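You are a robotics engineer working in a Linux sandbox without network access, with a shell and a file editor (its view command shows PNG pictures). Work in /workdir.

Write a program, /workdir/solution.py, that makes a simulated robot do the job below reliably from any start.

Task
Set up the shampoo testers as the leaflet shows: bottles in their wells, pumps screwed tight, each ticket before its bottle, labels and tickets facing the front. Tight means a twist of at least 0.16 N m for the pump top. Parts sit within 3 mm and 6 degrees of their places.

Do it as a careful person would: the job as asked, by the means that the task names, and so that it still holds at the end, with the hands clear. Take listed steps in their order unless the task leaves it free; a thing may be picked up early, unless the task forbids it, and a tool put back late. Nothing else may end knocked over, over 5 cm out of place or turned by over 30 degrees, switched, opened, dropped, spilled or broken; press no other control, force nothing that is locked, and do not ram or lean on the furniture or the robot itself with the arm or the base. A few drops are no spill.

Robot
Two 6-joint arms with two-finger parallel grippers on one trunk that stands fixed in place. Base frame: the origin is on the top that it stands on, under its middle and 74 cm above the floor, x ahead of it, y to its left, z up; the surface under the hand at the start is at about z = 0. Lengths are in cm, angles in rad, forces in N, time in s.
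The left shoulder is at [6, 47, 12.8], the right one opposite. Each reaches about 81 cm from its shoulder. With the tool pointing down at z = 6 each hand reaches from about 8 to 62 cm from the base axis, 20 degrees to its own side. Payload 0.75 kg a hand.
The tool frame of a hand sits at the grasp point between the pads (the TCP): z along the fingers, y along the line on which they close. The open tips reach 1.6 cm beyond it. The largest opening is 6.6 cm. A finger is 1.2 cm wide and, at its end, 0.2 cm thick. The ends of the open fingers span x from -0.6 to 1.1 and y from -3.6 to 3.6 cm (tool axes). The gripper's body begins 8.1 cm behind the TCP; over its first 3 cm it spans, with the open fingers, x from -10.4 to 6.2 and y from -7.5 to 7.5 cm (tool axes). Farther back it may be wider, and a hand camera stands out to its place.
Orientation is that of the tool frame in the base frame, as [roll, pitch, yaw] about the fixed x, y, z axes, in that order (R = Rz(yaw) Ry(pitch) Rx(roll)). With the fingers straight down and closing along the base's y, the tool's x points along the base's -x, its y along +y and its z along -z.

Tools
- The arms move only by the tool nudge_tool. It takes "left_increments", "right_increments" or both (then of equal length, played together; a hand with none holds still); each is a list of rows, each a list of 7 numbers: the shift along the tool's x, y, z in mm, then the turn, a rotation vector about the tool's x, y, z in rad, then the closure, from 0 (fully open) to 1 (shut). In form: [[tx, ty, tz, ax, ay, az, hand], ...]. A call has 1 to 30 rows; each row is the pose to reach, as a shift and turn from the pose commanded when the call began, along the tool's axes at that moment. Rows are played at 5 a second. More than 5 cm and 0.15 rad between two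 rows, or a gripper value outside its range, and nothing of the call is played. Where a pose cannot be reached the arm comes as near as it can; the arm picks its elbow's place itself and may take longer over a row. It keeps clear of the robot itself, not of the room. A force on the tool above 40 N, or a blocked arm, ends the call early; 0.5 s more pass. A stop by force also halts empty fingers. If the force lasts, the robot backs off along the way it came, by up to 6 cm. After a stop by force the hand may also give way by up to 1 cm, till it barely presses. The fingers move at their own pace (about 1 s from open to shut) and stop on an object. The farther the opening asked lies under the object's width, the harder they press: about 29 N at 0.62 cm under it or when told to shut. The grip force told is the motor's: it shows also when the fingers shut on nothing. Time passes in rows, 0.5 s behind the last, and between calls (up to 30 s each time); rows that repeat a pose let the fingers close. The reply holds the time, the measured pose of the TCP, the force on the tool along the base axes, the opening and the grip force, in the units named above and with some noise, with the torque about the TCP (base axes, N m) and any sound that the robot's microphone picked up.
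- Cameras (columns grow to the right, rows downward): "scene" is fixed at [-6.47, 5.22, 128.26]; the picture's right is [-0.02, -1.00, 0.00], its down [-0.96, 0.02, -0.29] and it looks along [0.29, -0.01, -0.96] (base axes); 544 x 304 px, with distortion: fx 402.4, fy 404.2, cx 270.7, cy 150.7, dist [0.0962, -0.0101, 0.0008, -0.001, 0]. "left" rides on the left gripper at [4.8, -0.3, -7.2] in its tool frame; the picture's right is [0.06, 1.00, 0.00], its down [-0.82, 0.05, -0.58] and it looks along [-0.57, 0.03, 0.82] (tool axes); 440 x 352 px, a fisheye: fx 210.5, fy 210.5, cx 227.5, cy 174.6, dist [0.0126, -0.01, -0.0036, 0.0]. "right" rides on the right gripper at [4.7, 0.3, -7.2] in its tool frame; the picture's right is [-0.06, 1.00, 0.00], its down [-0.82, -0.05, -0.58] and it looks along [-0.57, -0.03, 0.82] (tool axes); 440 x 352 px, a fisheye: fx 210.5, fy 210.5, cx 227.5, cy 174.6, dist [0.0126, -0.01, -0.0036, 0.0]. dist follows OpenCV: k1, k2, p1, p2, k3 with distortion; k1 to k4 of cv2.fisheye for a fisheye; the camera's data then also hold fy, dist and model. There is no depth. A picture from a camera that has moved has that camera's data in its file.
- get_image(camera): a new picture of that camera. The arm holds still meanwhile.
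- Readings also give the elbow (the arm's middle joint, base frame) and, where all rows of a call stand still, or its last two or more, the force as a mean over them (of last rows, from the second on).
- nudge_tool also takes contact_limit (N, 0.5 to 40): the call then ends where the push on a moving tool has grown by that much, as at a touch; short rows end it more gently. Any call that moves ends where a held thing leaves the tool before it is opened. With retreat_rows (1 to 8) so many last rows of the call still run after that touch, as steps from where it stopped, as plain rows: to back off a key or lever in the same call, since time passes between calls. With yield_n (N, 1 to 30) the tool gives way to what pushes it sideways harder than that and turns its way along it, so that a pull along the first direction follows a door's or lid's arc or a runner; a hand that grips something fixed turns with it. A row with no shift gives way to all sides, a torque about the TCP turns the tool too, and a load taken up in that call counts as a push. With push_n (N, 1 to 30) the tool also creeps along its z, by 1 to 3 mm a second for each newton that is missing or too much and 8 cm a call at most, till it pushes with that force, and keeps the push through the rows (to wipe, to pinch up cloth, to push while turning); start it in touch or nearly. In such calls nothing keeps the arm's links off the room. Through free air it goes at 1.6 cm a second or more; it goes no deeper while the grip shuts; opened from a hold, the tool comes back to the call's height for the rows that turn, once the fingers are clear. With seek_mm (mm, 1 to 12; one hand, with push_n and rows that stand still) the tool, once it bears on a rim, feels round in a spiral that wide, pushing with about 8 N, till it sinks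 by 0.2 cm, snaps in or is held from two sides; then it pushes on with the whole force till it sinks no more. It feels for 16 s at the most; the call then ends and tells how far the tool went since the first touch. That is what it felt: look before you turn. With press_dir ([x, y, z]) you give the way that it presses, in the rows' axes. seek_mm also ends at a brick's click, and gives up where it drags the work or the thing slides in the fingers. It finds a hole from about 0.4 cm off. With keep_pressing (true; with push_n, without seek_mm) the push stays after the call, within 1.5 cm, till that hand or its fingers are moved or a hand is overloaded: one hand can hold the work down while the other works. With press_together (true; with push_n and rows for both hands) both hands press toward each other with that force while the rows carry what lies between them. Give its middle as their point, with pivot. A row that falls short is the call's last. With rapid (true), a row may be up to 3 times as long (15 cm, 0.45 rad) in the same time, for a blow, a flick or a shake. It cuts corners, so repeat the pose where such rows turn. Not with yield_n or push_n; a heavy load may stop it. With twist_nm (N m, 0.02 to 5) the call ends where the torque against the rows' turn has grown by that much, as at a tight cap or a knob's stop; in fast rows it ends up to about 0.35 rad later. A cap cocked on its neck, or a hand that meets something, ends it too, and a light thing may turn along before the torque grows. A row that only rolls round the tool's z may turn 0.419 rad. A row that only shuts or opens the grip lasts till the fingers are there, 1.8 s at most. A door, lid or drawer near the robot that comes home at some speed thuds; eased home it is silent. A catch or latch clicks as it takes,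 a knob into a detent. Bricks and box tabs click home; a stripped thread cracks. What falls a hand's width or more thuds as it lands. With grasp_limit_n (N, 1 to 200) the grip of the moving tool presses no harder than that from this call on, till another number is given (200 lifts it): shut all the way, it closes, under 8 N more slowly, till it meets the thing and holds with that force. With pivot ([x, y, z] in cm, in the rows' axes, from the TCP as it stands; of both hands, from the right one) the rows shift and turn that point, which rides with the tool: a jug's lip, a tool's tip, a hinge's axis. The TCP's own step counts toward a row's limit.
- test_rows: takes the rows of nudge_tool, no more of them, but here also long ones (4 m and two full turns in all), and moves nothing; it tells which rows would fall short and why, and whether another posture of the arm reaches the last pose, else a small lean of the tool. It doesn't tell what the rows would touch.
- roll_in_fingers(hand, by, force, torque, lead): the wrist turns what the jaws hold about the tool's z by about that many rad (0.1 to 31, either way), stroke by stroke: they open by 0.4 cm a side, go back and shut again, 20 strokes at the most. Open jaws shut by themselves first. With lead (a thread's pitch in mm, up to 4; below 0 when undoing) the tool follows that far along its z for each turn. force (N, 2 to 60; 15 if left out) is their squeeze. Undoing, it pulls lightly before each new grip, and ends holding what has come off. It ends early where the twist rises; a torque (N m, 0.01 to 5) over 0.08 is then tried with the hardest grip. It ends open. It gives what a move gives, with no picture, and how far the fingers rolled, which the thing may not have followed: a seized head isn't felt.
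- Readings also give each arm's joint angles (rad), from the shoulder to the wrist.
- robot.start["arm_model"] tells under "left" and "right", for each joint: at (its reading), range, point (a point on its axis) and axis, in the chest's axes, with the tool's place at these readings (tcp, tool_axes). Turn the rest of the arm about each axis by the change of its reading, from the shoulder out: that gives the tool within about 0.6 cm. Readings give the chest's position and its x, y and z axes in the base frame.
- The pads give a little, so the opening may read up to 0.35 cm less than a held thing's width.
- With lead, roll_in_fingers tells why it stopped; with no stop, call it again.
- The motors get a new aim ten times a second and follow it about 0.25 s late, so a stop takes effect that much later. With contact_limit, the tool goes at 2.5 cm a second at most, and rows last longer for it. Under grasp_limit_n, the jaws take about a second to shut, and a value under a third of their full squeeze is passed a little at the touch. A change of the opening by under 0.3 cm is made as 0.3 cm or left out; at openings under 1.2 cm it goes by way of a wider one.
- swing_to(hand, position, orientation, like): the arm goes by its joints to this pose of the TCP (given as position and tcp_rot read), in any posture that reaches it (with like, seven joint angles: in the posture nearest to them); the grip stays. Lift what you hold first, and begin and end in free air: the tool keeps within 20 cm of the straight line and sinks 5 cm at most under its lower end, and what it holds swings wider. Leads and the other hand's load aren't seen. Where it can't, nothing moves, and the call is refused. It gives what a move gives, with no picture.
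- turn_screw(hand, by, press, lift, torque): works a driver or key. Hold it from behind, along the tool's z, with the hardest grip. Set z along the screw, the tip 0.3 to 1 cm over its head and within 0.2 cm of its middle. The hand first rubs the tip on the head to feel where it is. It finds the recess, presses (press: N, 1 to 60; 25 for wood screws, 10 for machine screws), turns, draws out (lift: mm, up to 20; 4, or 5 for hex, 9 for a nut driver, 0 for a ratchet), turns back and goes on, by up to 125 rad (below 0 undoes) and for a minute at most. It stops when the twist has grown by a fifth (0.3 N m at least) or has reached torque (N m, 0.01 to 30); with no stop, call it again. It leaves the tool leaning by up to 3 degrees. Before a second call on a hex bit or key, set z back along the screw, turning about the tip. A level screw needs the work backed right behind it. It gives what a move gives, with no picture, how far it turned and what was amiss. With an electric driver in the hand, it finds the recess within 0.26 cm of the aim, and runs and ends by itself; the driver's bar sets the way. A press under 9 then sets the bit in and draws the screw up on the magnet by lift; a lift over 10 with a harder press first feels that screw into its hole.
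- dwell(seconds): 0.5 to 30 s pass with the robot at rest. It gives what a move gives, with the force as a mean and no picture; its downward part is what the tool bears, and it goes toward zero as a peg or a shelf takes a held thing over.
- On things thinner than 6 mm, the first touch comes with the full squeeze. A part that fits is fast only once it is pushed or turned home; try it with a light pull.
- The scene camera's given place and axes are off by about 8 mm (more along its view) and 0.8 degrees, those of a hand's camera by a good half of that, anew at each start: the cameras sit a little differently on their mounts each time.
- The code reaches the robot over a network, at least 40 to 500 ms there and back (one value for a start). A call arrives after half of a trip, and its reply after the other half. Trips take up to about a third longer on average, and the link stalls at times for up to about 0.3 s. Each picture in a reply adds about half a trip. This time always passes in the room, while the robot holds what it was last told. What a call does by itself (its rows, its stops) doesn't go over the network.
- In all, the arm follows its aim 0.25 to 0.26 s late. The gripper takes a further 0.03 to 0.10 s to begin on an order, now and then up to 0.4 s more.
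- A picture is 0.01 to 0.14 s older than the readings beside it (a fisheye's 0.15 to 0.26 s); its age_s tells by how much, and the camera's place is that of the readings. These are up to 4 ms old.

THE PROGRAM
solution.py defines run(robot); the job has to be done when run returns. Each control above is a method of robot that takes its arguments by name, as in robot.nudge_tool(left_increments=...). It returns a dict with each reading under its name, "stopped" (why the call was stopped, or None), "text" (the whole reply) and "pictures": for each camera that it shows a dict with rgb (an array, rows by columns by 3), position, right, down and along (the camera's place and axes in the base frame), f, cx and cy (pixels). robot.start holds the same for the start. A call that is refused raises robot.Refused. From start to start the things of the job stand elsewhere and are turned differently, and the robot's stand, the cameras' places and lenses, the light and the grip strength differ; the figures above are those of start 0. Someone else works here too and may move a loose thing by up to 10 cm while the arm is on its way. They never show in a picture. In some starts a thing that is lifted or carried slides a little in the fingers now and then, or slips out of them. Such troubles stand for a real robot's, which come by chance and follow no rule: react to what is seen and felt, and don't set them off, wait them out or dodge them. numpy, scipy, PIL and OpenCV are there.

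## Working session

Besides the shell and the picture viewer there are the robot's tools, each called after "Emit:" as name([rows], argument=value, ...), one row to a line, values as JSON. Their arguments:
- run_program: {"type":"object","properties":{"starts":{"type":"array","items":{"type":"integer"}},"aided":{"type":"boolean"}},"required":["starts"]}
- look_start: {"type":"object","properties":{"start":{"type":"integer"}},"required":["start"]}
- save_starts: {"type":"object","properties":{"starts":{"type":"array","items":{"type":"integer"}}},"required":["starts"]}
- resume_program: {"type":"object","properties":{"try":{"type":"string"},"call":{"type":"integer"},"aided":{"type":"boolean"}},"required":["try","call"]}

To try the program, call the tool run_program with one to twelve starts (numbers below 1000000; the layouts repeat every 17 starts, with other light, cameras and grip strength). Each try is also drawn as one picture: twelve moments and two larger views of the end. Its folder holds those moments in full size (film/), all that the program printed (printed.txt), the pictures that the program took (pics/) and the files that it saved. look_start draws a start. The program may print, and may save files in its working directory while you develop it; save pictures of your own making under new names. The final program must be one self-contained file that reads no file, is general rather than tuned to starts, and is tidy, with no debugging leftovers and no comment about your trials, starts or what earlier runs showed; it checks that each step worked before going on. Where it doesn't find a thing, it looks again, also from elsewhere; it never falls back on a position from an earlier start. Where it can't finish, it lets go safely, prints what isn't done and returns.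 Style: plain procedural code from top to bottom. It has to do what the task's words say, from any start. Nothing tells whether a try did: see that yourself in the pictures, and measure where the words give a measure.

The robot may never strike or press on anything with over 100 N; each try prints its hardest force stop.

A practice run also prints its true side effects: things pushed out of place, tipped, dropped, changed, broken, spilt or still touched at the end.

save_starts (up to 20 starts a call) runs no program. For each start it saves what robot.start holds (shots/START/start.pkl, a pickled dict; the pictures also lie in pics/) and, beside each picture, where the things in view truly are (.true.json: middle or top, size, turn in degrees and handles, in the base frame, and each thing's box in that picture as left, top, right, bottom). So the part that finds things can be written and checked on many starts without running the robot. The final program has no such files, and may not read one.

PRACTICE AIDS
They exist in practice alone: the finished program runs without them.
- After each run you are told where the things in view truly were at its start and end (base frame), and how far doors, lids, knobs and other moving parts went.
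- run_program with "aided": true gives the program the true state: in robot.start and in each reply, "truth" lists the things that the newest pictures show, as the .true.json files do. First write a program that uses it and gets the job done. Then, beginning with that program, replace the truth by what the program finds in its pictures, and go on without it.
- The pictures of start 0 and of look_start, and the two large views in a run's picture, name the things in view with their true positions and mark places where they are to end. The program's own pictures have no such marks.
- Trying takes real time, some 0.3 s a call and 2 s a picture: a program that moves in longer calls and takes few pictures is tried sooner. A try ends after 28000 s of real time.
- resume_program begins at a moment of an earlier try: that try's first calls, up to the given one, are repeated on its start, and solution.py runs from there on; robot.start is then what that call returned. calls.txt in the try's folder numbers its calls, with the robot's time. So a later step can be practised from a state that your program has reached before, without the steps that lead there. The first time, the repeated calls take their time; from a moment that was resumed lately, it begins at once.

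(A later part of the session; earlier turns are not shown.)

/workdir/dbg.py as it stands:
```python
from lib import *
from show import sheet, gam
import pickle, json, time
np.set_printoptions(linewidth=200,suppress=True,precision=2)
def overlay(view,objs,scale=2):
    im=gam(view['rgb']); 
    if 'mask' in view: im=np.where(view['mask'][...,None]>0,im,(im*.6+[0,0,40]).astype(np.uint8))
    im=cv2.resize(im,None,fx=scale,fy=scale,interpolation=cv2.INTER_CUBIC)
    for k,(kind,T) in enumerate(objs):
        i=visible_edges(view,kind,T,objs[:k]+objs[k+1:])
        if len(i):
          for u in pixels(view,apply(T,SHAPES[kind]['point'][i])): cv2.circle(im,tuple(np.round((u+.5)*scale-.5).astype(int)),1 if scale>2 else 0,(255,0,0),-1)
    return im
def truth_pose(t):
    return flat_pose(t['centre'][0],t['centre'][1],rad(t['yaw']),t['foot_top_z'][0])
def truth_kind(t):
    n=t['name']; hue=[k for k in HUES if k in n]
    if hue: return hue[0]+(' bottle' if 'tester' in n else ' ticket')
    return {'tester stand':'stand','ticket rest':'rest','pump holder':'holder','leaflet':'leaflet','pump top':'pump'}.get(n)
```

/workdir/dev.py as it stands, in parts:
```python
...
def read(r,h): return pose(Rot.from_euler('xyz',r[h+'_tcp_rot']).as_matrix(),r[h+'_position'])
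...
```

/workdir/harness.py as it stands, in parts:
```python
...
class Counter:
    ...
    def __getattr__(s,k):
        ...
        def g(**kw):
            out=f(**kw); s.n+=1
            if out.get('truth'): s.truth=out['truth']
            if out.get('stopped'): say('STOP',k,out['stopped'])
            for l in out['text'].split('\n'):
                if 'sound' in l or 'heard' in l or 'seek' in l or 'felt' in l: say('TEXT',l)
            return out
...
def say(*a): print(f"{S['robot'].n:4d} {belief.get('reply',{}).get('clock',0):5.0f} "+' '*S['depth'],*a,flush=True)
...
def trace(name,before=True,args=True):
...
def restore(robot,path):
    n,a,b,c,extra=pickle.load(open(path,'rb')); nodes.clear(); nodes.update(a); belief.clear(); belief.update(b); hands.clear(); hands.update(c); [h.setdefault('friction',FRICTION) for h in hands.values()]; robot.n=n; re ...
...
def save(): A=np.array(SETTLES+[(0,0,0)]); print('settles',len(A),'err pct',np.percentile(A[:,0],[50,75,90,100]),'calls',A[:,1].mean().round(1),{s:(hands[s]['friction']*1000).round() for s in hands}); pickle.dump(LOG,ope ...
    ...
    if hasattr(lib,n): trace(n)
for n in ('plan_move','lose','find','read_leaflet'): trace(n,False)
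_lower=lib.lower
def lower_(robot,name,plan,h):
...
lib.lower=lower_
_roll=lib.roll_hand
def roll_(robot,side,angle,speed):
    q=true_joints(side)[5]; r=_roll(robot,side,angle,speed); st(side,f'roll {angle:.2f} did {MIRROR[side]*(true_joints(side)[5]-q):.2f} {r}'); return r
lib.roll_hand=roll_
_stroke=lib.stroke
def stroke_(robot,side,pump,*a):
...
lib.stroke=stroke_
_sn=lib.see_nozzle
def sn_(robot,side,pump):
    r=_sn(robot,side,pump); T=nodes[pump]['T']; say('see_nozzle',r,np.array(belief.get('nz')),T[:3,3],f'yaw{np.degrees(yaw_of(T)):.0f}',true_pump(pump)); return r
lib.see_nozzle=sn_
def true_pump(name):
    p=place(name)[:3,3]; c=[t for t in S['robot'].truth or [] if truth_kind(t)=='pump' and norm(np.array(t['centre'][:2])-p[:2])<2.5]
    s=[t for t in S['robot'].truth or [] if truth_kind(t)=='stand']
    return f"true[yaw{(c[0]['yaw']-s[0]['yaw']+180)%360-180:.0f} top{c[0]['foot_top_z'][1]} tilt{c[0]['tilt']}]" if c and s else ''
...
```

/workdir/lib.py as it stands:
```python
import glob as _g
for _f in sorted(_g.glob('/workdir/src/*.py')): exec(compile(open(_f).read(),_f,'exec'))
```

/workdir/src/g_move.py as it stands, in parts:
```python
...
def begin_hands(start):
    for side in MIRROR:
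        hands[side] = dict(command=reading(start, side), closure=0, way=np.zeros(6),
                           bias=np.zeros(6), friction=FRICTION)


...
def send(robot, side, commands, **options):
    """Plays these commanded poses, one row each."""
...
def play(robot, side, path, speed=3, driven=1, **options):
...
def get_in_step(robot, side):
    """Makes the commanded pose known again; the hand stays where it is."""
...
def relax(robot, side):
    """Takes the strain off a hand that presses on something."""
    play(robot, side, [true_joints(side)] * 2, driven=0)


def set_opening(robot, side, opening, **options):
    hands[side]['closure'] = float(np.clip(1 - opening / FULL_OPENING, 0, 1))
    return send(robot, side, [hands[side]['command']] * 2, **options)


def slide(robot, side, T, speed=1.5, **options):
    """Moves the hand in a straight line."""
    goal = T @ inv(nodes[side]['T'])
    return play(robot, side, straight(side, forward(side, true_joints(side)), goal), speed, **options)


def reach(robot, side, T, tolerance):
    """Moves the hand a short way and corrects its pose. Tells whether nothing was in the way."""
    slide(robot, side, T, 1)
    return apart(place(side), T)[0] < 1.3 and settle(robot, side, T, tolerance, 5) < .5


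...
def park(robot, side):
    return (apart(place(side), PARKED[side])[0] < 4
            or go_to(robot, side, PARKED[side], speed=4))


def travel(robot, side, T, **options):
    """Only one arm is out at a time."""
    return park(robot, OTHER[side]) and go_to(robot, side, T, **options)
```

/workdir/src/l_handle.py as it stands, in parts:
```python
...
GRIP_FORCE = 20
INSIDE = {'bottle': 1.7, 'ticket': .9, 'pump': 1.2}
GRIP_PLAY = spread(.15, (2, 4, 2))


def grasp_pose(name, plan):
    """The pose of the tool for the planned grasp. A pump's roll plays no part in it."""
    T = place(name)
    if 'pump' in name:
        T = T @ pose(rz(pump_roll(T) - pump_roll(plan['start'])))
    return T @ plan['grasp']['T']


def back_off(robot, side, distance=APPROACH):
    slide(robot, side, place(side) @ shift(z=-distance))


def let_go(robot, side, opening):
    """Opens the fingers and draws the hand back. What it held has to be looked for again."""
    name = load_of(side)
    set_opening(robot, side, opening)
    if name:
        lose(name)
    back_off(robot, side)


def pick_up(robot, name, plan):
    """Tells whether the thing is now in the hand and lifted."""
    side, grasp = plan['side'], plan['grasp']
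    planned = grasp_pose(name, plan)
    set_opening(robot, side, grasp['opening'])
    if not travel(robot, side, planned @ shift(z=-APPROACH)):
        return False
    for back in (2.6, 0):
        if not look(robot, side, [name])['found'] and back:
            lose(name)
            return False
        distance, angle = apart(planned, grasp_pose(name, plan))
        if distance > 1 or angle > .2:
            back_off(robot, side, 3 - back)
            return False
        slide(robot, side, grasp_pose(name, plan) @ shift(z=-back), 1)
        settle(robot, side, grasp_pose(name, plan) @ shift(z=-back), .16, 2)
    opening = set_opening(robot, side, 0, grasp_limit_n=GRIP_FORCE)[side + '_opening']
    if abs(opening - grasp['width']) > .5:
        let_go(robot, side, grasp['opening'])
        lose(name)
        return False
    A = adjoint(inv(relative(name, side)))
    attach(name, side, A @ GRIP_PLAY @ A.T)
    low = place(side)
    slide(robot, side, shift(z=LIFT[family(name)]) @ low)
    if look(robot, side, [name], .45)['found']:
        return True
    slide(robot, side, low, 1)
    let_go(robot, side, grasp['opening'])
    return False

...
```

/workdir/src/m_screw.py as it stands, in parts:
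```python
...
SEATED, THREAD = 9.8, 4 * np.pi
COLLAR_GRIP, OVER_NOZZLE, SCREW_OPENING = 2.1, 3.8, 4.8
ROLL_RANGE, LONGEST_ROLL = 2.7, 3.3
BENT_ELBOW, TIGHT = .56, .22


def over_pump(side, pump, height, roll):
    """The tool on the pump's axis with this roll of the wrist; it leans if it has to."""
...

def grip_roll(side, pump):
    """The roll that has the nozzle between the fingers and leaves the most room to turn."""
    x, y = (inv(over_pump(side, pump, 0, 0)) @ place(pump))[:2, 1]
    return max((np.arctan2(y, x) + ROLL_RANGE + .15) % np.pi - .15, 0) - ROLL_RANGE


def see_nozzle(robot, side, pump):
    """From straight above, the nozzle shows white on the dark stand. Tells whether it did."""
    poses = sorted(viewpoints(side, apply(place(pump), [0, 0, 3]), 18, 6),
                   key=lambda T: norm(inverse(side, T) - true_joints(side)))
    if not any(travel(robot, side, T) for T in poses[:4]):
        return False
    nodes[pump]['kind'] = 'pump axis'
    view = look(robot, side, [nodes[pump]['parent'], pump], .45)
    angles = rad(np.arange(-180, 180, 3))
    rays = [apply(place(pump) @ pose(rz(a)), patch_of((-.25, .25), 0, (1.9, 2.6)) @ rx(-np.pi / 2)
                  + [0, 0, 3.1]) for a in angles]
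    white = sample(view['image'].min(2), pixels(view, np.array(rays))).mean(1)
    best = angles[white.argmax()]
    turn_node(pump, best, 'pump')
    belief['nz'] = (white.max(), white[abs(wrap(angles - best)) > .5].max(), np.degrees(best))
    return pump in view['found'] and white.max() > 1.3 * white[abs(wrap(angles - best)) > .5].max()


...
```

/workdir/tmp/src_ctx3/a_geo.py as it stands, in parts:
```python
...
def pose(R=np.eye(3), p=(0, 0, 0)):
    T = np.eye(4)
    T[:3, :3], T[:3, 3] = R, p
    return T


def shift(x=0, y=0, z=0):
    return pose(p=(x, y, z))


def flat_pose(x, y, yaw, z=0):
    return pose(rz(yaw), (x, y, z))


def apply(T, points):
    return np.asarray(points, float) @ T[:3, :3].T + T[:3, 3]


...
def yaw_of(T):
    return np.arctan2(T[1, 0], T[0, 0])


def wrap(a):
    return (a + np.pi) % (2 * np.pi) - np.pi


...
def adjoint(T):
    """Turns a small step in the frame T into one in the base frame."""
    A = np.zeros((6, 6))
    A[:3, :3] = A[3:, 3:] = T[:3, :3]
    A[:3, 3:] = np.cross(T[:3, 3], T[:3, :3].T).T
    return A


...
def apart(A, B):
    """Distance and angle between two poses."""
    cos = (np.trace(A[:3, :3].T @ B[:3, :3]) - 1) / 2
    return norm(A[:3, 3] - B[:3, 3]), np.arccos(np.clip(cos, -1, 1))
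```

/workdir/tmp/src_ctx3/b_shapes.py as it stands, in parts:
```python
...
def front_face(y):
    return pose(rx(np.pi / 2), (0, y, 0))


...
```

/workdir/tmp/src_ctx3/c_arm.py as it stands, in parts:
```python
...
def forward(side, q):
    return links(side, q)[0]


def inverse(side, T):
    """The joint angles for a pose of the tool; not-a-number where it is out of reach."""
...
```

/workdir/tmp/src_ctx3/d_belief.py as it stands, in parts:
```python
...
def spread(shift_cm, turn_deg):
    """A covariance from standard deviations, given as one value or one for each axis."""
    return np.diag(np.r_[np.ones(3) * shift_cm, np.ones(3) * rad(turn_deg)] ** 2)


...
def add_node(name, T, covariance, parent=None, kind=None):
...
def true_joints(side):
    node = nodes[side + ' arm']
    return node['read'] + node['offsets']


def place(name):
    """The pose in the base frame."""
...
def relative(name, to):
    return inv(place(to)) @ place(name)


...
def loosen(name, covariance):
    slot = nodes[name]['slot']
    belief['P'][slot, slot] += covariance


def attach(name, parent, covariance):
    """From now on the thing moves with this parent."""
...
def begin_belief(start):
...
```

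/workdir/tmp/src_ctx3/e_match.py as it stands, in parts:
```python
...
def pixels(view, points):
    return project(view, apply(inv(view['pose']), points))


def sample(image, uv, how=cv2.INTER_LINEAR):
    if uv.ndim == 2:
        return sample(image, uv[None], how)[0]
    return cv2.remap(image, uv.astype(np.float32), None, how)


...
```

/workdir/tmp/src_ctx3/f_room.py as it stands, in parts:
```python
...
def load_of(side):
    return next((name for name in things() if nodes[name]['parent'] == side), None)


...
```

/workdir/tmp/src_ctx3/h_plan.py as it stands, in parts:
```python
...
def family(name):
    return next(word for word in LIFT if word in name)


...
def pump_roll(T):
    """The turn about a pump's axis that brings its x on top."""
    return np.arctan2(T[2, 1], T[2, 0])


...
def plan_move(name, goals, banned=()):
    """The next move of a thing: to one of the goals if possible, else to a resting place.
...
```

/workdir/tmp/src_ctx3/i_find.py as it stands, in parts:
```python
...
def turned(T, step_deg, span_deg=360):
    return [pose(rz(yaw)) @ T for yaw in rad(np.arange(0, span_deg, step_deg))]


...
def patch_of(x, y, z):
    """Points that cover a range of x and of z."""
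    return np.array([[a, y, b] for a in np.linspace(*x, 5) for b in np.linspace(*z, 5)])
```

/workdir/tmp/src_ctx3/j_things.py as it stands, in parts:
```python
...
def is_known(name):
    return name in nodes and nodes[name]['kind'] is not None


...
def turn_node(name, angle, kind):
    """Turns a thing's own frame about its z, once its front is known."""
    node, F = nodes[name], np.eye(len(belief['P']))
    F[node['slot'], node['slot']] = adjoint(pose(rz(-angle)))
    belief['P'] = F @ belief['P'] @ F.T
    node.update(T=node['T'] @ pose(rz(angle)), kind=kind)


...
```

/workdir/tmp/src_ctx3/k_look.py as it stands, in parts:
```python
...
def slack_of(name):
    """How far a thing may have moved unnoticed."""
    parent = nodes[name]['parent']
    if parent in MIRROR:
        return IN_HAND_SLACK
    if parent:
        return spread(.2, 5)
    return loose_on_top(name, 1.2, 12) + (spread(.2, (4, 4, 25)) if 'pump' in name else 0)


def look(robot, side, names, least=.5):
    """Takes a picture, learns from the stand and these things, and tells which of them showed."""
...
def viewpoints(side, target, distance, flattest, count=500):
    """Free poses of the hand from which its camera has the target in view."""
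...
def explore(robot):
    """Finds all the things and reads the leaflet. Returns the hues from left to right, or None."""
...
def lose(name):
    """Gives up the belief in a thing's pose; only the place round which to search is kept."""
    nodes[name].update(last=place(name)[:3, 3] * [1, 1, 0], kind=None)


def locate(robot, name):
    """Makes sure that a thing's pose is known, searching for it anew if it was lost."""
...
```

Emit:
resume_program(try="031_start17", call=503, aided=true)

```text
start 17: the program ran to its end; ended at 985 s after 44 calls; force stops 0; side effects: ts pump2 is still touched; picture: runs/034_start17/film.png
truly, at the start (base frame, cm): tester stand middle [40.1, -0.7, 1.7], turned -93.0 degrees; wild fig tester middle [33.3, 19.0, 5.3], turned -68.0 degrees; wild fig ticket middle [28.6, -0.1, 3.1], turned -93.0 degrees; olive leaf tester middle [46.2, 30.6, 5.3], turned -146.0 degrees; olive leaf ticket middle [28.2, -7.5, 3.1], turned -93.0 degrees; almond tester middle [23.0, 23.1, 5.3], turned 60.0 degrees; almond ticket middle [29.1, 7.4, 3.1], turned -93.0 degrees; pump top middle [23.0, 3.6, 1.3], turned -50.0 degrees; pump top middle [22.5, -19.7, 1.3], turned -175.0 degrees; pump top middle [29.2, -15.6, 0.8], turned 51.0 degrees; ticket rest middle [28.6, -0.1, 1.1], turned -93.0 degrees; pump holder middle [39.7, -24.3, 4.9], turned -93.0 degrees; leaflet middle [61.2, 10.6, 13.3], turned -92.0 degrees; lane divider middle [36.5, 42.0, 5.9], turned 0.0 degrees; divider rest middle [36.5, 42.0, 1.5], turned 0.0 degrees
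truly, at the end (base frame, cm): tester stand middle [40.1, -0.7, 1.7], turned -93.0 degrees; wild fig tester middle [42.6, 8.6, 6.1], turned -99.0 degrees; wild fig ticket middle [28.7, 0.0, 3.1], turned -93.0 degrees; olive leaf tester middle [42.0, -1.0, 6.1], turned -93.0 degrees; olive leaf ticket middle [28.3, -7.5, 3.1], turned -93.0 degrees; almond tester middle [41.4, -10.2, 6.1], turned -94.0 degrees; almond ticket middle [29.1, 7.5, 3.1], turned -93.0 degrees; pump top middle [23.0, 3.6, 1.3], turned -50.0 degrees; pump top middle [42.2, -0.3, 8.2], turned 159.0 degrees; pump top middle [43.2, 8.1, 7.6], turned 56.0 degrees; leaflet middle [61.2, 10.6, 13.3], turned -92.0 degrees; ticket rest middle [28.7, 0.0, 1.1], turned -93.0 degrees; lane divider middle [36.5, 42.0, 5.9], turned 0.0 degrees; pump holder middle [39.7, -24.3, 4.9], turned -93.0 degrees; divider rest middle [36.5, 42.0, 1.5], turned 0.0 degrees
yaw161 top13.4 tilt0] 0.8 yaw-6 tilt0]
cmd -0.21 did -0.228 Mz  0.23 true[yaw160 top13.4 tilt0] 0.8 yaw-6 tilt0]
cmd -0.18 did -0.191 Mz  0.23 true[yaw158 top13.4 tilt0] 0.8 yaw-6 tilt0]
cmd -0.14 did -0.157 Mz  0.29 true[yaw156 top13.4 tilt1] 0.8 yaw-6 tilt1]
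cmd -0.11 did -0.118 Mz  0.27 true[yaw154 top13.4 tilt1] 0.8 yaw-6 tilt1]
cmd -0.07 did -0.084 Mz  0.11 true[yaw154 top13.4 tilt0] 0.8 yaw-6 tilt0]
cmd -0.04 did -0.050 Mz  0.23 true[yaw154 top13.4 tilt1] 0.8 yaw-6 tilt1]
cmd -0.00 did -0.019 Mz  0.24 true[yaw154 top13.4 tilt1] 0.8 yaw-6 tilt1]
cmd  0.03 did  0.014 Mz  0.28 true[yaw154 top13.5 tilt1] 0.8 yaw-6 tilt1]
cmd  0.07 did  0.054 Mz  0.29 true[yaw153 top13.5 tilt1] 0.8 yaw-6 tilt1]
cmd  0.10 did  0.090 Mz  0.31 true[yaw151 top13.4 tilt1] 0.8 yaw-6 tilt1]
cmd  0.14 did  0.119 Mz  0.31 true[yaw149 top13.4 tilt1] 0.8 yaw-6 tilt1]
settles 3 err pct [0.09 0.11 0.12 0.13] calls 0.0 {'left': array([ 4., 11.,  9.,  2.,  3.,  6.]), 'right': array([ 4., 11.,  9.,  2.,  3.,  6.])}
```

```bash
cd /workdir; grep -v -e 'look#' -e '^$' $(ls -d runs/* | tail -1)/printed.txt | cut -c1-170 | head -80
```

```text
 508   922  see_nozzle True [1.01 0.49 0.  ] [ 0.04 -0.01  9.49] yaw159 true[yaw152 top13.4 tilt0]
cmd  0.00 did -0.000 Mz  0.00 true[yaw153 top13.4 tilt0] 0.8 yaw-5 tilt0]
cmd -0.04 did -0.031 Mz -0.08 true[yaw154 top13.4 tilt0] 0.8 yaw-4 tilt0]
cmd -0.07 did -0.072 Mz -0.03 true[yaw157 top13.4 tilt0] 0.8 yaw-1 tilt0]
cmd -0.11 did -0.101 Mz -0.09 true[yaw158 top13.4 tilt0] 0.8 yaw-0 tilt0]
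cmd -0.14 did -0.139 Mz -0.09 true[yaw161 top13.5 tilt1] t0.8 yaw2 tilt1]
cmd -0.18 did -0.173 Mz -0.10 true[yaw162 top13.4 tilt0] t0.8 yaw4 tilt0]
cmd -0.21 did -0.206 Mz -0.19 true[yaw164 top13.4 tilt0] t0.8 yaw5 tilt0]
cmd -0.25 did -0.238 Mz -0.24 true[yaw164 top13.4 tilt0] t0.8 yaw6 tilt0]
cmd -0.28 did -0.272 Mz -0.25 true[yaw164 top13.4 tilt0] t0.8 yaw6 tilt0]
cmd -0.32 did -0.311 Mz -0.28 true[yaw164 top13.4 tilt0] t0.8 yaw6 tilt0]
cmd -0.35 did -0.339 Mz -0.29 true[yaw165 top13.4 tilt0] t0.8 yaw6 tilt0]
cmd -0.39 did -0.379 Mz -0.26 true[yaw167 top13.4 tilt0] t0.8 yaw6 tilt0]
cmd -0.42 did -0.411 Mz -0.30 true[yaw169 top13.4 tilt0] t0.8 yaw6 tilt0]
cmd -0.46 did -0.452 Mz -0.22 true[yaw171 top13.4 tilt0] t0.8 yaw6 tilt0]
cmd -0.49 did -0.485 Mz -0.21 true[yaw173 top13.4 tilt0] t0.8 yaw6 tilt0]
cmd -0.42 did -0.430 Mz  0.02 true[yaw170 top13.4 tilt0] t0.8 yaw3 tilt0]
cmd -0.39 did -0.396 Mz  0.05 true[yaw168 top13.4 tilt0] t0.8 yaw1 tilt0]
cmd -0.35 did -0.358 Mz  0.04 true[yaw166 top13.4 tilt0] 0.8 yaw-1 tilt0]
cmd -0.32 did -0.327 Mz  0.06 true[yaw164 top13.4 tilt0] 0.8 yaw-3 tilt0]
cmd -0.28 did -0.292 Mz  0.03 true[yaw162 top13.4 tilt0] 0.8 yaw-5 tilt0]
cmd -0.25 did -0.260 Mz  0.18 true[yaw161 top13.4 tilt0] 0.8 yaw-6 tilt0]
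cmd -0.21 did -0.228 Mz  0.23 true[yaw160 top13.4 tilt0] 0.8 yaw-6 tilt0]
cmd -0.18 did -0.191 Mz  0.23 true[yaw158 top13.4 tilt0] 0.8 yaw-6 tilt0]
cmd -0.14 did -0.157 Mz  0.29 true[yaw156 top13.4 tilt1] 0.8 yaw-6 tilt1]
cmd -0.11 did -0.118 Mz  0.27 true[yaw154 top13.4 tilt1] 0.8 yaw-6 tilt1]
cmd -0.07 did -0.084 Mz  0.11 true[yaw154 top13.4 tilt0] 0.8 yaw-6 tilt0]
cmd -0.04 did -0.050 Mz  0.23 true[yaw154 top13.4 tilt1] 0.8 yaw-6 tilt1]
cmd -0.00 did -0.019 Mz  0.24 true[yaw154 top13.4 tilt1] 0.8 yaw-6 tilt1]
cmd  0.03 did  0.014 Mz  0.28 true[yaw154 top13.5 tilt1] 0.8 yaw-6 tilt1]
cmd  0.07 did  0.054 Mz  0.29 true[yaw153 top13.5 tilt1] 0.8 yaw-6 tilt1]
cmd  0.10 did  0.090 Mz  0.31 true[yaw151 top13.4 tilt1] 0.8 yaw-6 tilt1]
cmd  0.14 did  0.119 Mz  0.31 true[yaw149 top13.4 tilt1] 0.8 yaw-6 tilt1]
settles 3 err pct [0.09 0.11 0.12 0.13] calls 0.0 {'left': array([ 4., 11.,  9.,  2.,  3.,  6.]), 'right': array([ 4., 11.,  9.,  2.,  3.,  6.])}
```

```bash
cd /workdir
python - <<'E'
p='/workdir/src/m_screw.py'; s=open(p).read()
a=s.index('def see_nozzle(')
s=s[:a]+'''def turn_pump(pump, angle):
    turn_node(pump, -angle, 'pump')
    nodes[pump]['screwed'] += angle


def see_nozzle(robot, side, pump):
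    """From straight above, the nozzle shows white on the dark stand. Tells whether it did."""
    poses = sorted(viewpoints(side, apply(place(pump), [0, 0, 3]), 18, 6),
                   key=lambda T: norm(inverse(side, T) - true_joints(side)))
    if not any(travel(robot, side, T) for T in poses[:4]):
        return False
    nodes[pump]['kind'] = 'pump axis'
    view = look(robot, side, [nodes[pump]['parent'], pump], .45)
    angles = rad(np.arange(-180, 180, 3))
    nozzle = patch_of((-.25, .25), -3.1, (1.9, 2.6)) @ rx(-np.pi / 2) * [1, 1, -1]
    rays = np.array([apply(place(pump) @ pose(rz(-a)), nozzle) for a in angles])
    white = sample(view['image'].min(2), pixels(view, rays)).mean(1)
    best = angles[white.argmax()]
    elsewhere = white[abs(wrap(angles - best)) > .5].max()
    belief['nz'] = (white.max(), elsewhere, np.degrees(best))
    seen = len(view['found']) == 2 and white.max() > 1.3 * elsewhere
    turn_pump(pump, best * seen)
    return seen


def grip_collar(robot, side, pump):
    """Tells whether the fingers have come down round the pump and hold its collar."""
    roll = grip_roll(side, pump)
    if not travel(robot, side, over_pump(side, pump, OVER_NOZZLE, roll)):
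        return False
    look(robot, side, [nodes[pump]['parent'], pump], .45)
    if all(reach(robot, side, over_pump(side, pump, height, roll), tolerance)
           for height, tolerance in ((OVER_NOZZLE - .6, .4), (0, .18))):
        reply = set_opening(robot, side, 0, grasp_limit_n=200)
        if abs(reply[side + '_opening'] - 2 * COLLAR_RADIUS) < .35:
            return True
    leave_collar(robot, side, pump)
    return False


def leave_collar(robot, side, pump):
    relax(robot, side)
    set_opening(robot, side, SCREW_OPENING)
    loosen(pump, spread((.05, .05, .2), 1))
    loosen(nodes[pump]['parent'], spread((.1, .1, FIXED), (.5, .5, 3)))
    slide(robot, side, over_pump(side, pump, OVER_NOZZLE, roll_of(side)))


def roll_hand(robot, side, angle, speed, twist):
    """Turns the hand about its own axis, bearing down a little. Tells whether the twist rose."""
    T = forward(side, true_joints(side))
    path = [inverse(side, shift(z=-.1 * a) @ T @ pose(rz(a))) for a in np.linspace(0, angle, 12)]
    return bool(play(robot, side, path, speed, driven=0, twist_nm=twist)['stopped'])


def screw(robot, side, pump):
    """One stroke: briskly till the thread binds, then slowly. Tells whether it ended tight."""
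    start = roll_of(side)
    tight = (roll_hand(robot, side, min(ROLL_RANGE - .2 - start, LONGEST_ROLL), 4.2, BINDING)
             and roll_hand(robot, side, np.clip(ROLL_RANGE - roll_of(side), 0, 1.2), 1.5, TIGHT)
             and nodes[pump]['screwed'] + roll_of(side) - start > THREAD - 1.5)
    if tight:
        roll_hand(robot, side, min(ROLL_RANGE + .1 - roll_of(side), .25), .8, 1.5 * TIGHT)
    turn_pump(pump, roll_of(side) - start)
    return tight


def square_up(robot, side, pump):
    """Screwing turns the bottle in its well; it is turned back by the pump, which takes no force."""
    bottle = nodes[pump]['parent']
    for _ in range(3):
        loosen(bottle, spread((.05, .05, FIXED), (.5, .5, 3)))
        look(robot, side, [bottle], .45)
        askew = yaw_of(nodes[bottle]['T'])
        if abs(askew) < rad(1.2):
            break
        roll_hand(robot, side, np.clip(askew, -.12, .12), .8, BINDING)
        turn_node(bottle, -np.clip(askew, -.12, .12), bottle)


def tighten(robot, pump):
    """Screws a seated pump tight and leaves its bottle square. Tells whether both are so."""
    side = min(MIRROR, key=lambda s: norm(SHOULDER[s] - place(pump)[:3, 3]))
    node, misses = nodes[pump], 0
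    set_opening(robot, side, SCREW_OPENING)
    for _ in range(14):
        if not see_nozzle(robot, side, pump):
            misses += 1
            if misses == 3:
                break
        elif node['tight'] and abs(yaw_of(nodes[node['parent']]['T'])) < rad(3):
            return True
        elif grip_collar(robot, side, pump):
            node['tight'] = node['tight'] or screw(robot, side, pump)
            if node['tight']:
                square_up(robot, side, pump)
            leave_collar(robot, side, pump)
    return False
'''
s=s.replace("ROLL_RANGE, LONGEST_ROLL = 2.7, 3.3\nBENT_ELBOW, TIGHT = .56, .22\n","ROLL_RANGE, LONGEST_ROLL, BENT_ELBOW = 2.65, 3.3, .56\nBINDING, TIGHT = .13, .22\n")
s=s.replace('''def grip_roll(''','''def roll_of(side):
    return MIRROR[side] * true_joints(side)[5]


def grip_roll(''')
s=s.replace("patch_of((-.25, .25), -3.1, (1.9, 2.6)) @ rx(-np.pi / 2) * [1, 1, -1]","apply(front_face(0), patch_of((-.25, .25), 3.1, (1.9, 2.6)))")
open(p,'w').write(s)

p='/workdir/src/l_handle.py'; s=open(p).read()
a=s.index('def let_go(')
s=s[:a]+'''def let_go(robot, side, opening):
    """Opens the fingers and draws the hand back. What it held has to be looked for again."""
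    name = load_of(side)
    relax(robot, side)
    set_opening(robot, side, opening)
    if name:
        lose(name)
    back_off(robot, side)


def pick_up(robot, name, plan):
    """Tells whether the thing is now in the hand and lifted."""
    side, grasp = plan['side'], plan['grasp']
    planned = grasp_pose(name, plan)
    set_opening(robot, side, grasp['opening'])
    if not travel(robot, side, planned @ shift(z=-APPROACH)):
        return False
    for back, tolerance in ((2.6, .3), (0, .16)):
        if not look(robot, side, [name])['found'] and back:
            lose(name)
            return False
        distance, angle = apart(planned, grasp_pose(name, plan))
        if (distance > 1 or angle > .2
                or not reach(robot, side, grasp_pose(name, plan) @ shift(z=-back), tolerance)):
            slide(robot, side, planned @ shift(z=-APPROACH))
            return False
    opening = set_opening(robot, side, 0, grasp_limit_n=GRIP_FORCE)[side + '_opening']
    if abs(opening - grasp['width']) > .5:
        let_go(robot, side, grasp['opening'])
        lose(name)
        return False
    A = adjoint(inv(relative(name, side)))
    attach(name, side, A @ GRIP_PLAY @ A.T)
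    low = place(side)
    slide(robot, side, shift(z=LIFT[family(name)]) @ low)
    if is_held(side, plan) and look(robot, side, [name], .4)['found']:
        return True
    if is_held(side, plan):
        slide(robot, side, low, 1)
    let_go(robot, side, grasp['opening'])
    return False


def is_held(side, plan):
    return nodes[side + ' arm']['opening'] > max(plan['grasp']['width'] - .9, .06)


def tool_over(name, plan, height):
    """The pose of the tool that holds the thing this high over its next place."""
    T = place(plan['support']) @ plan['to']
    if 'pump' in name:
        T = T @ pose(rz(yaw_of(plan['grasp']['T'] @ nodes[name]['T'])))
    return shift(z=height) @ T @ inv(nodes[name]['T'])


def height_over(name, plan):
    return (place(name) - place(plan['support']) @ plan['to'])[2, 3]


def line_up(robot, name, plan, height):
    """Corrects the pose of the held thing over its place by sight."""
    side, names = plan['side'], [name] + [plan['support']] * bool(plan['support'])
    for _ in range(2):
        loosen(name, spread(.05, 1))
        look(robot, side, names, .4)
        reach(robot, side, tool_over(name, plan, height), .1)


def lower(robot, name, plan, height):
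    """Lowers the held thing, aiming a little deeper. Tells whether it has come down that far."""
    slide(robot, plan['side'], tool_over(name, plan, height - .4), .7)
    return height_over(name, plan) < height + .45


def feel_in(robot, side):
    """Lets the held thing feel for its hole while pressing lightly downwards."""
    relax(robot, side)
    down = place(side)[:3, :3].T @ [0, 0, -1]
    send(robot, side, [hands[side]['command']] * 3, push_n=6, seek_mm=3, press_dir=down.tolist())
    get_in_step(robot, side)


def insert(robot, name, plan):
    """Brings the held thing from above into its well, slot or bottle. Tells whether it is in."""
    side, kind = plan['side'], family(name)
    for attempt in range(3):
        line_up(robot, name, plan, ENTRY[kind] - .4)
        if kind == 'pump' and lower(robot, name, plan, 3.4):
            line_up(robot, name, plan, 3)
        if not is_held(side, plan):
            break
        if height_over(name, plan) < 4.5:
            if not lower(robot, name, plan, INSIDE[kind]) and attempt:
                feel_in(robot, side)
            if height_over(name, plan) < INSIDE[kind] + .45:
                return True
        slide(robot, side, tool_over(name, plan, ENTRY[kind]), 1)
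    return False


def put_down(robot, name, plan):
    """Carries the held thing to its next place and lets go. Tells whether that went through."""
    side, kind, support = plan['side'], family(name), plan['support']
    upright = kind == 'bottle' and place(name)[2, 2] > .9
    above = tool_over(name, plan, (ENTRY if support else LIFT)[kind])
    if not travel(robot, side, above, upright=upright) or not is_held(side, plan):
        return False
    if not support:
        line_up(robot, name, plan, LIFT[kind] - .4)
    elif not insert(robot, name, plan):
        return False
    lower(robot, name, plan, 0)
    relax(robot, side)
    set_opening(robot, side, plan['grasp']['opening'])
    if support:
        seat(name, support, plan['to'])
    else:
        attach(name, None, spread(.15, 2))
    back_off(robot, side)
    if not look(robot, side, [name], .45)['found']:
        lose(name)
    return True


def seat(name, support, T):
    """From now on the thing is believed to sit there, with the play that it has."""
    if 'pump' in name:
        T = flat_pose(0, 0, yaw_of(relative(name, support)), T[2, 3] + .25)
        nodes[name].update(screwed=0, tight=False)
    add_node(name, T, SEAT_PLAY[family(name)], support, nodes[name]['kind'])


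def is_in_place(name, support, goal):
    if not is_known(name) or nodes[name]['parent'] != support:
        return False
    T = relative(name, support)
    if 'pump' in name:
        return norm(T[:2, 3]) < .5 and T[2, 3] < goal[2, 3] + 1 and T[2, 2] > .97
    distance, angle = apart(T, goal)
    return distance < .5 and angle < rad(8)


def move(robot, name, plan):
    """One planned move. If the thing cannot be put down as planned, it goes back."""
    parent = nodes[name]['parent']
    back = dict(plan, support=parent, to=nodes[name]['T'])
    if 'pump' in name:
        back['to'] = back['to'] @ pose(rz(pump_roll(plan['start']) - pump_roll(place(name))))
    if pick_up(robot, name, plan) and not put_down(robot, name, plan):
        if not is_held(plan['side'], plan) or not put_down(robot, name, back):
            let_go(robot, plan['side'], plan['grasp']['opening'])


def put_in_place(robot, name, support, goals):
    """Brings a thing to one of the goals, given in the frame of its support."""
    for _ in range(10):
        if not locate(robot, name):
            return False
        if is_in_place(name, support, goals[0]):
            return True
        plan = plan_move(name, [place(support) @ goal for goal in goals])
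        if plan is None:
            return False
        under = support if plan['final'] else 'rest' if 'ticket' in name else None
        plan.update(start=place(name), support=under, to=inv(place(under)) @ plan['to'])
        move(robot, name, plan)
    return is_in_place(name, support, goals[0])
'''
s=s.replace("GRIP_PLAY = spread(.15, (2, 4, 2))\n","""GRIP_PLAY = spread(.15, (2, 4, 2))
SEAT_PLAY = {'bottle': spread((.12, .12, .05), (.7, .7, 2.5)), 'pump': spread((.1, .1, .3), (1.5, 1.5, 4)),
             'ticket': spread((.12, .05, .05), (2, .7, 1))}
""")
s=s.replace("""    if 'pump' in name:
        back['to'] = back['to'] @ pose(rz(pump_roll(plan['start']) - pump_roll(place(name))))
""","")
s=s.replace("""    parent = nodes[name]['parent']
    back = dict(plan, support=parent, to=nodes[name]['T'])""","""    back = dict(plan, support=nodes[name]['parent'], to=nodes[name]['T'])""")
open(p,'w').write(s)

p='/workdir/harness.py'; s=open(p).read()
a=s.index('_roll=lib.roll_hand'); b=s.index('_sn=lib.see_nozzle')
s=s[:a]+'''_roll=lib.roll_hand
def roll_(robot,side,angle,speed,twist):
    q=roll_of(side); r=_roll(robot,side,angle,speed,twist); R=belief['reply']; say(f"roll {angle:.2f}@{twist:.2f} did {roll_of(side)-q:.2f} {r} z{place(side)[2,3]:.2f} Mz{R[side+'_wrist_torque'][2]} open{R[side+'_opening']} g{R[side+'_gripper_force']}"); return r
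lib.roll_hand=roll_
'''+s[b:]
s=s.replace("f'yaw{np.degrees(yaw_of(T)):.0f}',true_pump(pump)); return r","f'yaw{np.degrees(yaw_of(T)):.0f} sum{nodes[pump][\"screwed\"]:.1f}',true_pump(pump)); return r")
s=s.replace("if out.get('stopped'): say('STOP',k,out['stopped'])","if out.get('stopped') and 'torque grew' not in out['stopped']: say('STOP',k,out['stopped'])")
s=s.replace("for n in ('plan_move','lose','find','read_leaflet'): trace(n,False)","for n in ('plan_move','lose','find','read_leaflet'): trace(n,False)\nfor n in ('insert','locate'): pass")
s+='''
def verdict(robot):
    robot.get_image(camera='scene'); T={}; pumps=[]
    for t in robot.truth or []:
        k=truth_kind(t)
        if k=='pump': pumps.append(t)
        elif k: T[k]=t
    if 'stand' not in T: return
    B=inv(flat_pose(*T['stand']['centre'][:2],rad(T['stand']['yaw']))); ok=True; out=[]
    for k,h in enumerate(('fig','olive','almond')):
        for part,goal in ((' bottle',[(k-1)*9.5,1.75,6.1]),(' ticket',[(k-1)*9.5,-4.65,4.2])):
            t=T.get(h+part)
            if not t: ok=False; out.append(h+part+' unseen'); continue
            d=norm(apply(B,t['centre'])-goal); y=(t['yaw']-T['stand']['yaw']+180)%360-180
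            good=d<.33 and abs(y)<5.5 and t['tilt']<5.5; ok&=good; out.append(f"{h[0]}{part[1]} {d:.1f}/{y:.0f}/{t['tilt']}"+'!'*(not good))
        top=[p['foot_top_z'][1] for p in pumps if norm(apply(B,p['centre'])[:2]-[(k-1)*9.5,1.75])<1.3]
        good=bool(top) and 13.2<top[0]<13.46; ok&=good; out.append(f"{h[0]}p {top[0] if top else None}"+'!'*(not good))
    print('VERDICT','OK' if ok else 'FAIL',f"{belief['reply']['clock']:.0f}s {robot.n} calls",' '.join(out))
def main(robot,f,n=0):
    robot=Counter(robot,n)
    try: f(robot)
    except Exception: traceback.print_exc(file=__import__('sys').stdout)
    try: verdict(robot)
    finally: save(); print('\\n'*1500)
'''
open(p,'w').write(s)
E
cat > src/z_run.py <<'E'


# ---------------------------------------------------------------- the job

def do_steps(robot, order):
    """Works through the leaflet's steps. Returns the first that could not be done, or None."""
    columns = {hue: (k - 1) * WELL_PITCH for k, hue in enumerate(order)}
    for hue, x in columns.items():
        if not put_in_place(robot, hue + ' bottle', 'stand', [shift(x, WELL_Y, WELL_FLOOR)]):
            return f'putting the {hue} bottle into its well'
    for hue, pump in zip(order, PUMPS):
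        if not put_in_place(robot, pump, hue + ' bottle', turned(shift(z=SEATED), 15)):
            return f'putting a pump on the {hue} bottle'
        if not tighten(robot, pump):
            return f'screwing the pump of the {hue} bottle tight'
    for hue, x in columns.items():
        if not put_in_place(robot, hue + ' ticket', 'stand', [shift(x, SLOT_Y, SLOT_FLOOR)]):
            return f'putting the {hue} ticket into its slot'
    return None


def run(robot):
    begin_belief(robot.start)
    begin_hands(robot.start)
    belief['clutter'] = UNSEEN_ROOM
    for side in MIRROR:
        get_in_step(robot, side)
        park(robot, side)
    order = explore(robot)
    undone = do_steps(robot, order) if order else 'finding the stand and reading the leaflet'
    for side in MIRROR:
        park(robot, side)
    print(f'Not done: {undone}, and all later steps.' if undone else 'The testers are set up.')
E
python - <<'E'
p='/workdir/harness.py'; s=open(p).read()
s+='''
def auto_checkpoint(name):
    f=getattr(lib,name)
    def g(robot,*a,**k):
        pickle.dump((robot.n,nodes,belief,hands,{}),open(f'cp_{robot.n}.pkl','wb')); return f(robot,*a,**k)
    setattr(lib,name,g)
for n in ('put_in_place','tighten','move'): auto_checkpoint(n)
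def resume(path):
    def f(robot):
        restore(robot,path); say('resumed',lib.do_steps(robot,('fig','olive','almond')))
        for side in MIRROR: park(robot,side)
    return f
'''
open(p,'w').write(s)
E
cat > solution.py <<'E'
import sys; sys.path.insert(0,'/workdir')
import harness, lib
def run(robot):
    harness.main(robot, lib.run)
E
cp solution.py tmp/sol_full.py
python -c "
from harness import *
print(apply(front_face(0), patch_of((-.25, .25), 3.1, (1.9, 2.6)))[[0,-1]])"; grep -n "UNSEEN_ROOM" src/*.py
```

```text
[[-0.25 -1.9   3.1 ]
 [ 0.25 -2.6   3.1 ]]
src/k_look.py:8:UNSEEN_ROOM = [(shift(60), np.array([42., 120, 12]), 0), (shift(30), np.array([60., 34, 12]), 0),
src/k_look.py:126:    belief['clutter'] = UNSEEN_ROOM
src/k_look.py:157:        belief['clutter'] = clutter + UNSEEN_ROOM[:2]
src/z_run.py:25:    belief['clutter'] = UNSEEN_ROOM
```

```bash
cd /workdir && ls && wc -l src/*.py harness.py lib.py && cat solution.py
```

```text
__pycache__
dbg.py
dev.py
exp.py
exp2.py
harness.py
lib.py
montage.py
pics
runs
shots
show.py
showlog.py
solution.py
src
start0
sv.py
t1.py
t10.py
t11.py
t12.py
t13.py
t14.py
t15.py
t16.py
t17.py
t18.py
t19.py
t2.py
t20.py
t21.py
t22.py
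t23.py
t24.py
t3.py
t4.py
t5.py
t6.py
t7.py
t8.py
t9.py
tmp
truth.py
vis0.py
   92 src/a_geo.py
  133 src/b_shapes.py
   82 src/c_arm.py
  157 src/d_belief.py
  255 src/e_match.py
  164 src/f_room.py
  158 src/g_move.py
  170 src/h_plan.py
  125 src/i_find.py
  175 src/j_things.py
  170 src/k_look.py
  187 src/l_handle.py
  131 src/m_screw.py
   33 src/z_run.py
  148 harness.py
    2 lib.py
 2182 total
import sys; sys.path.insert(0,'/workdir')
import harness, lib
def run(robot):
    harness.main(robot, lib.run)
```

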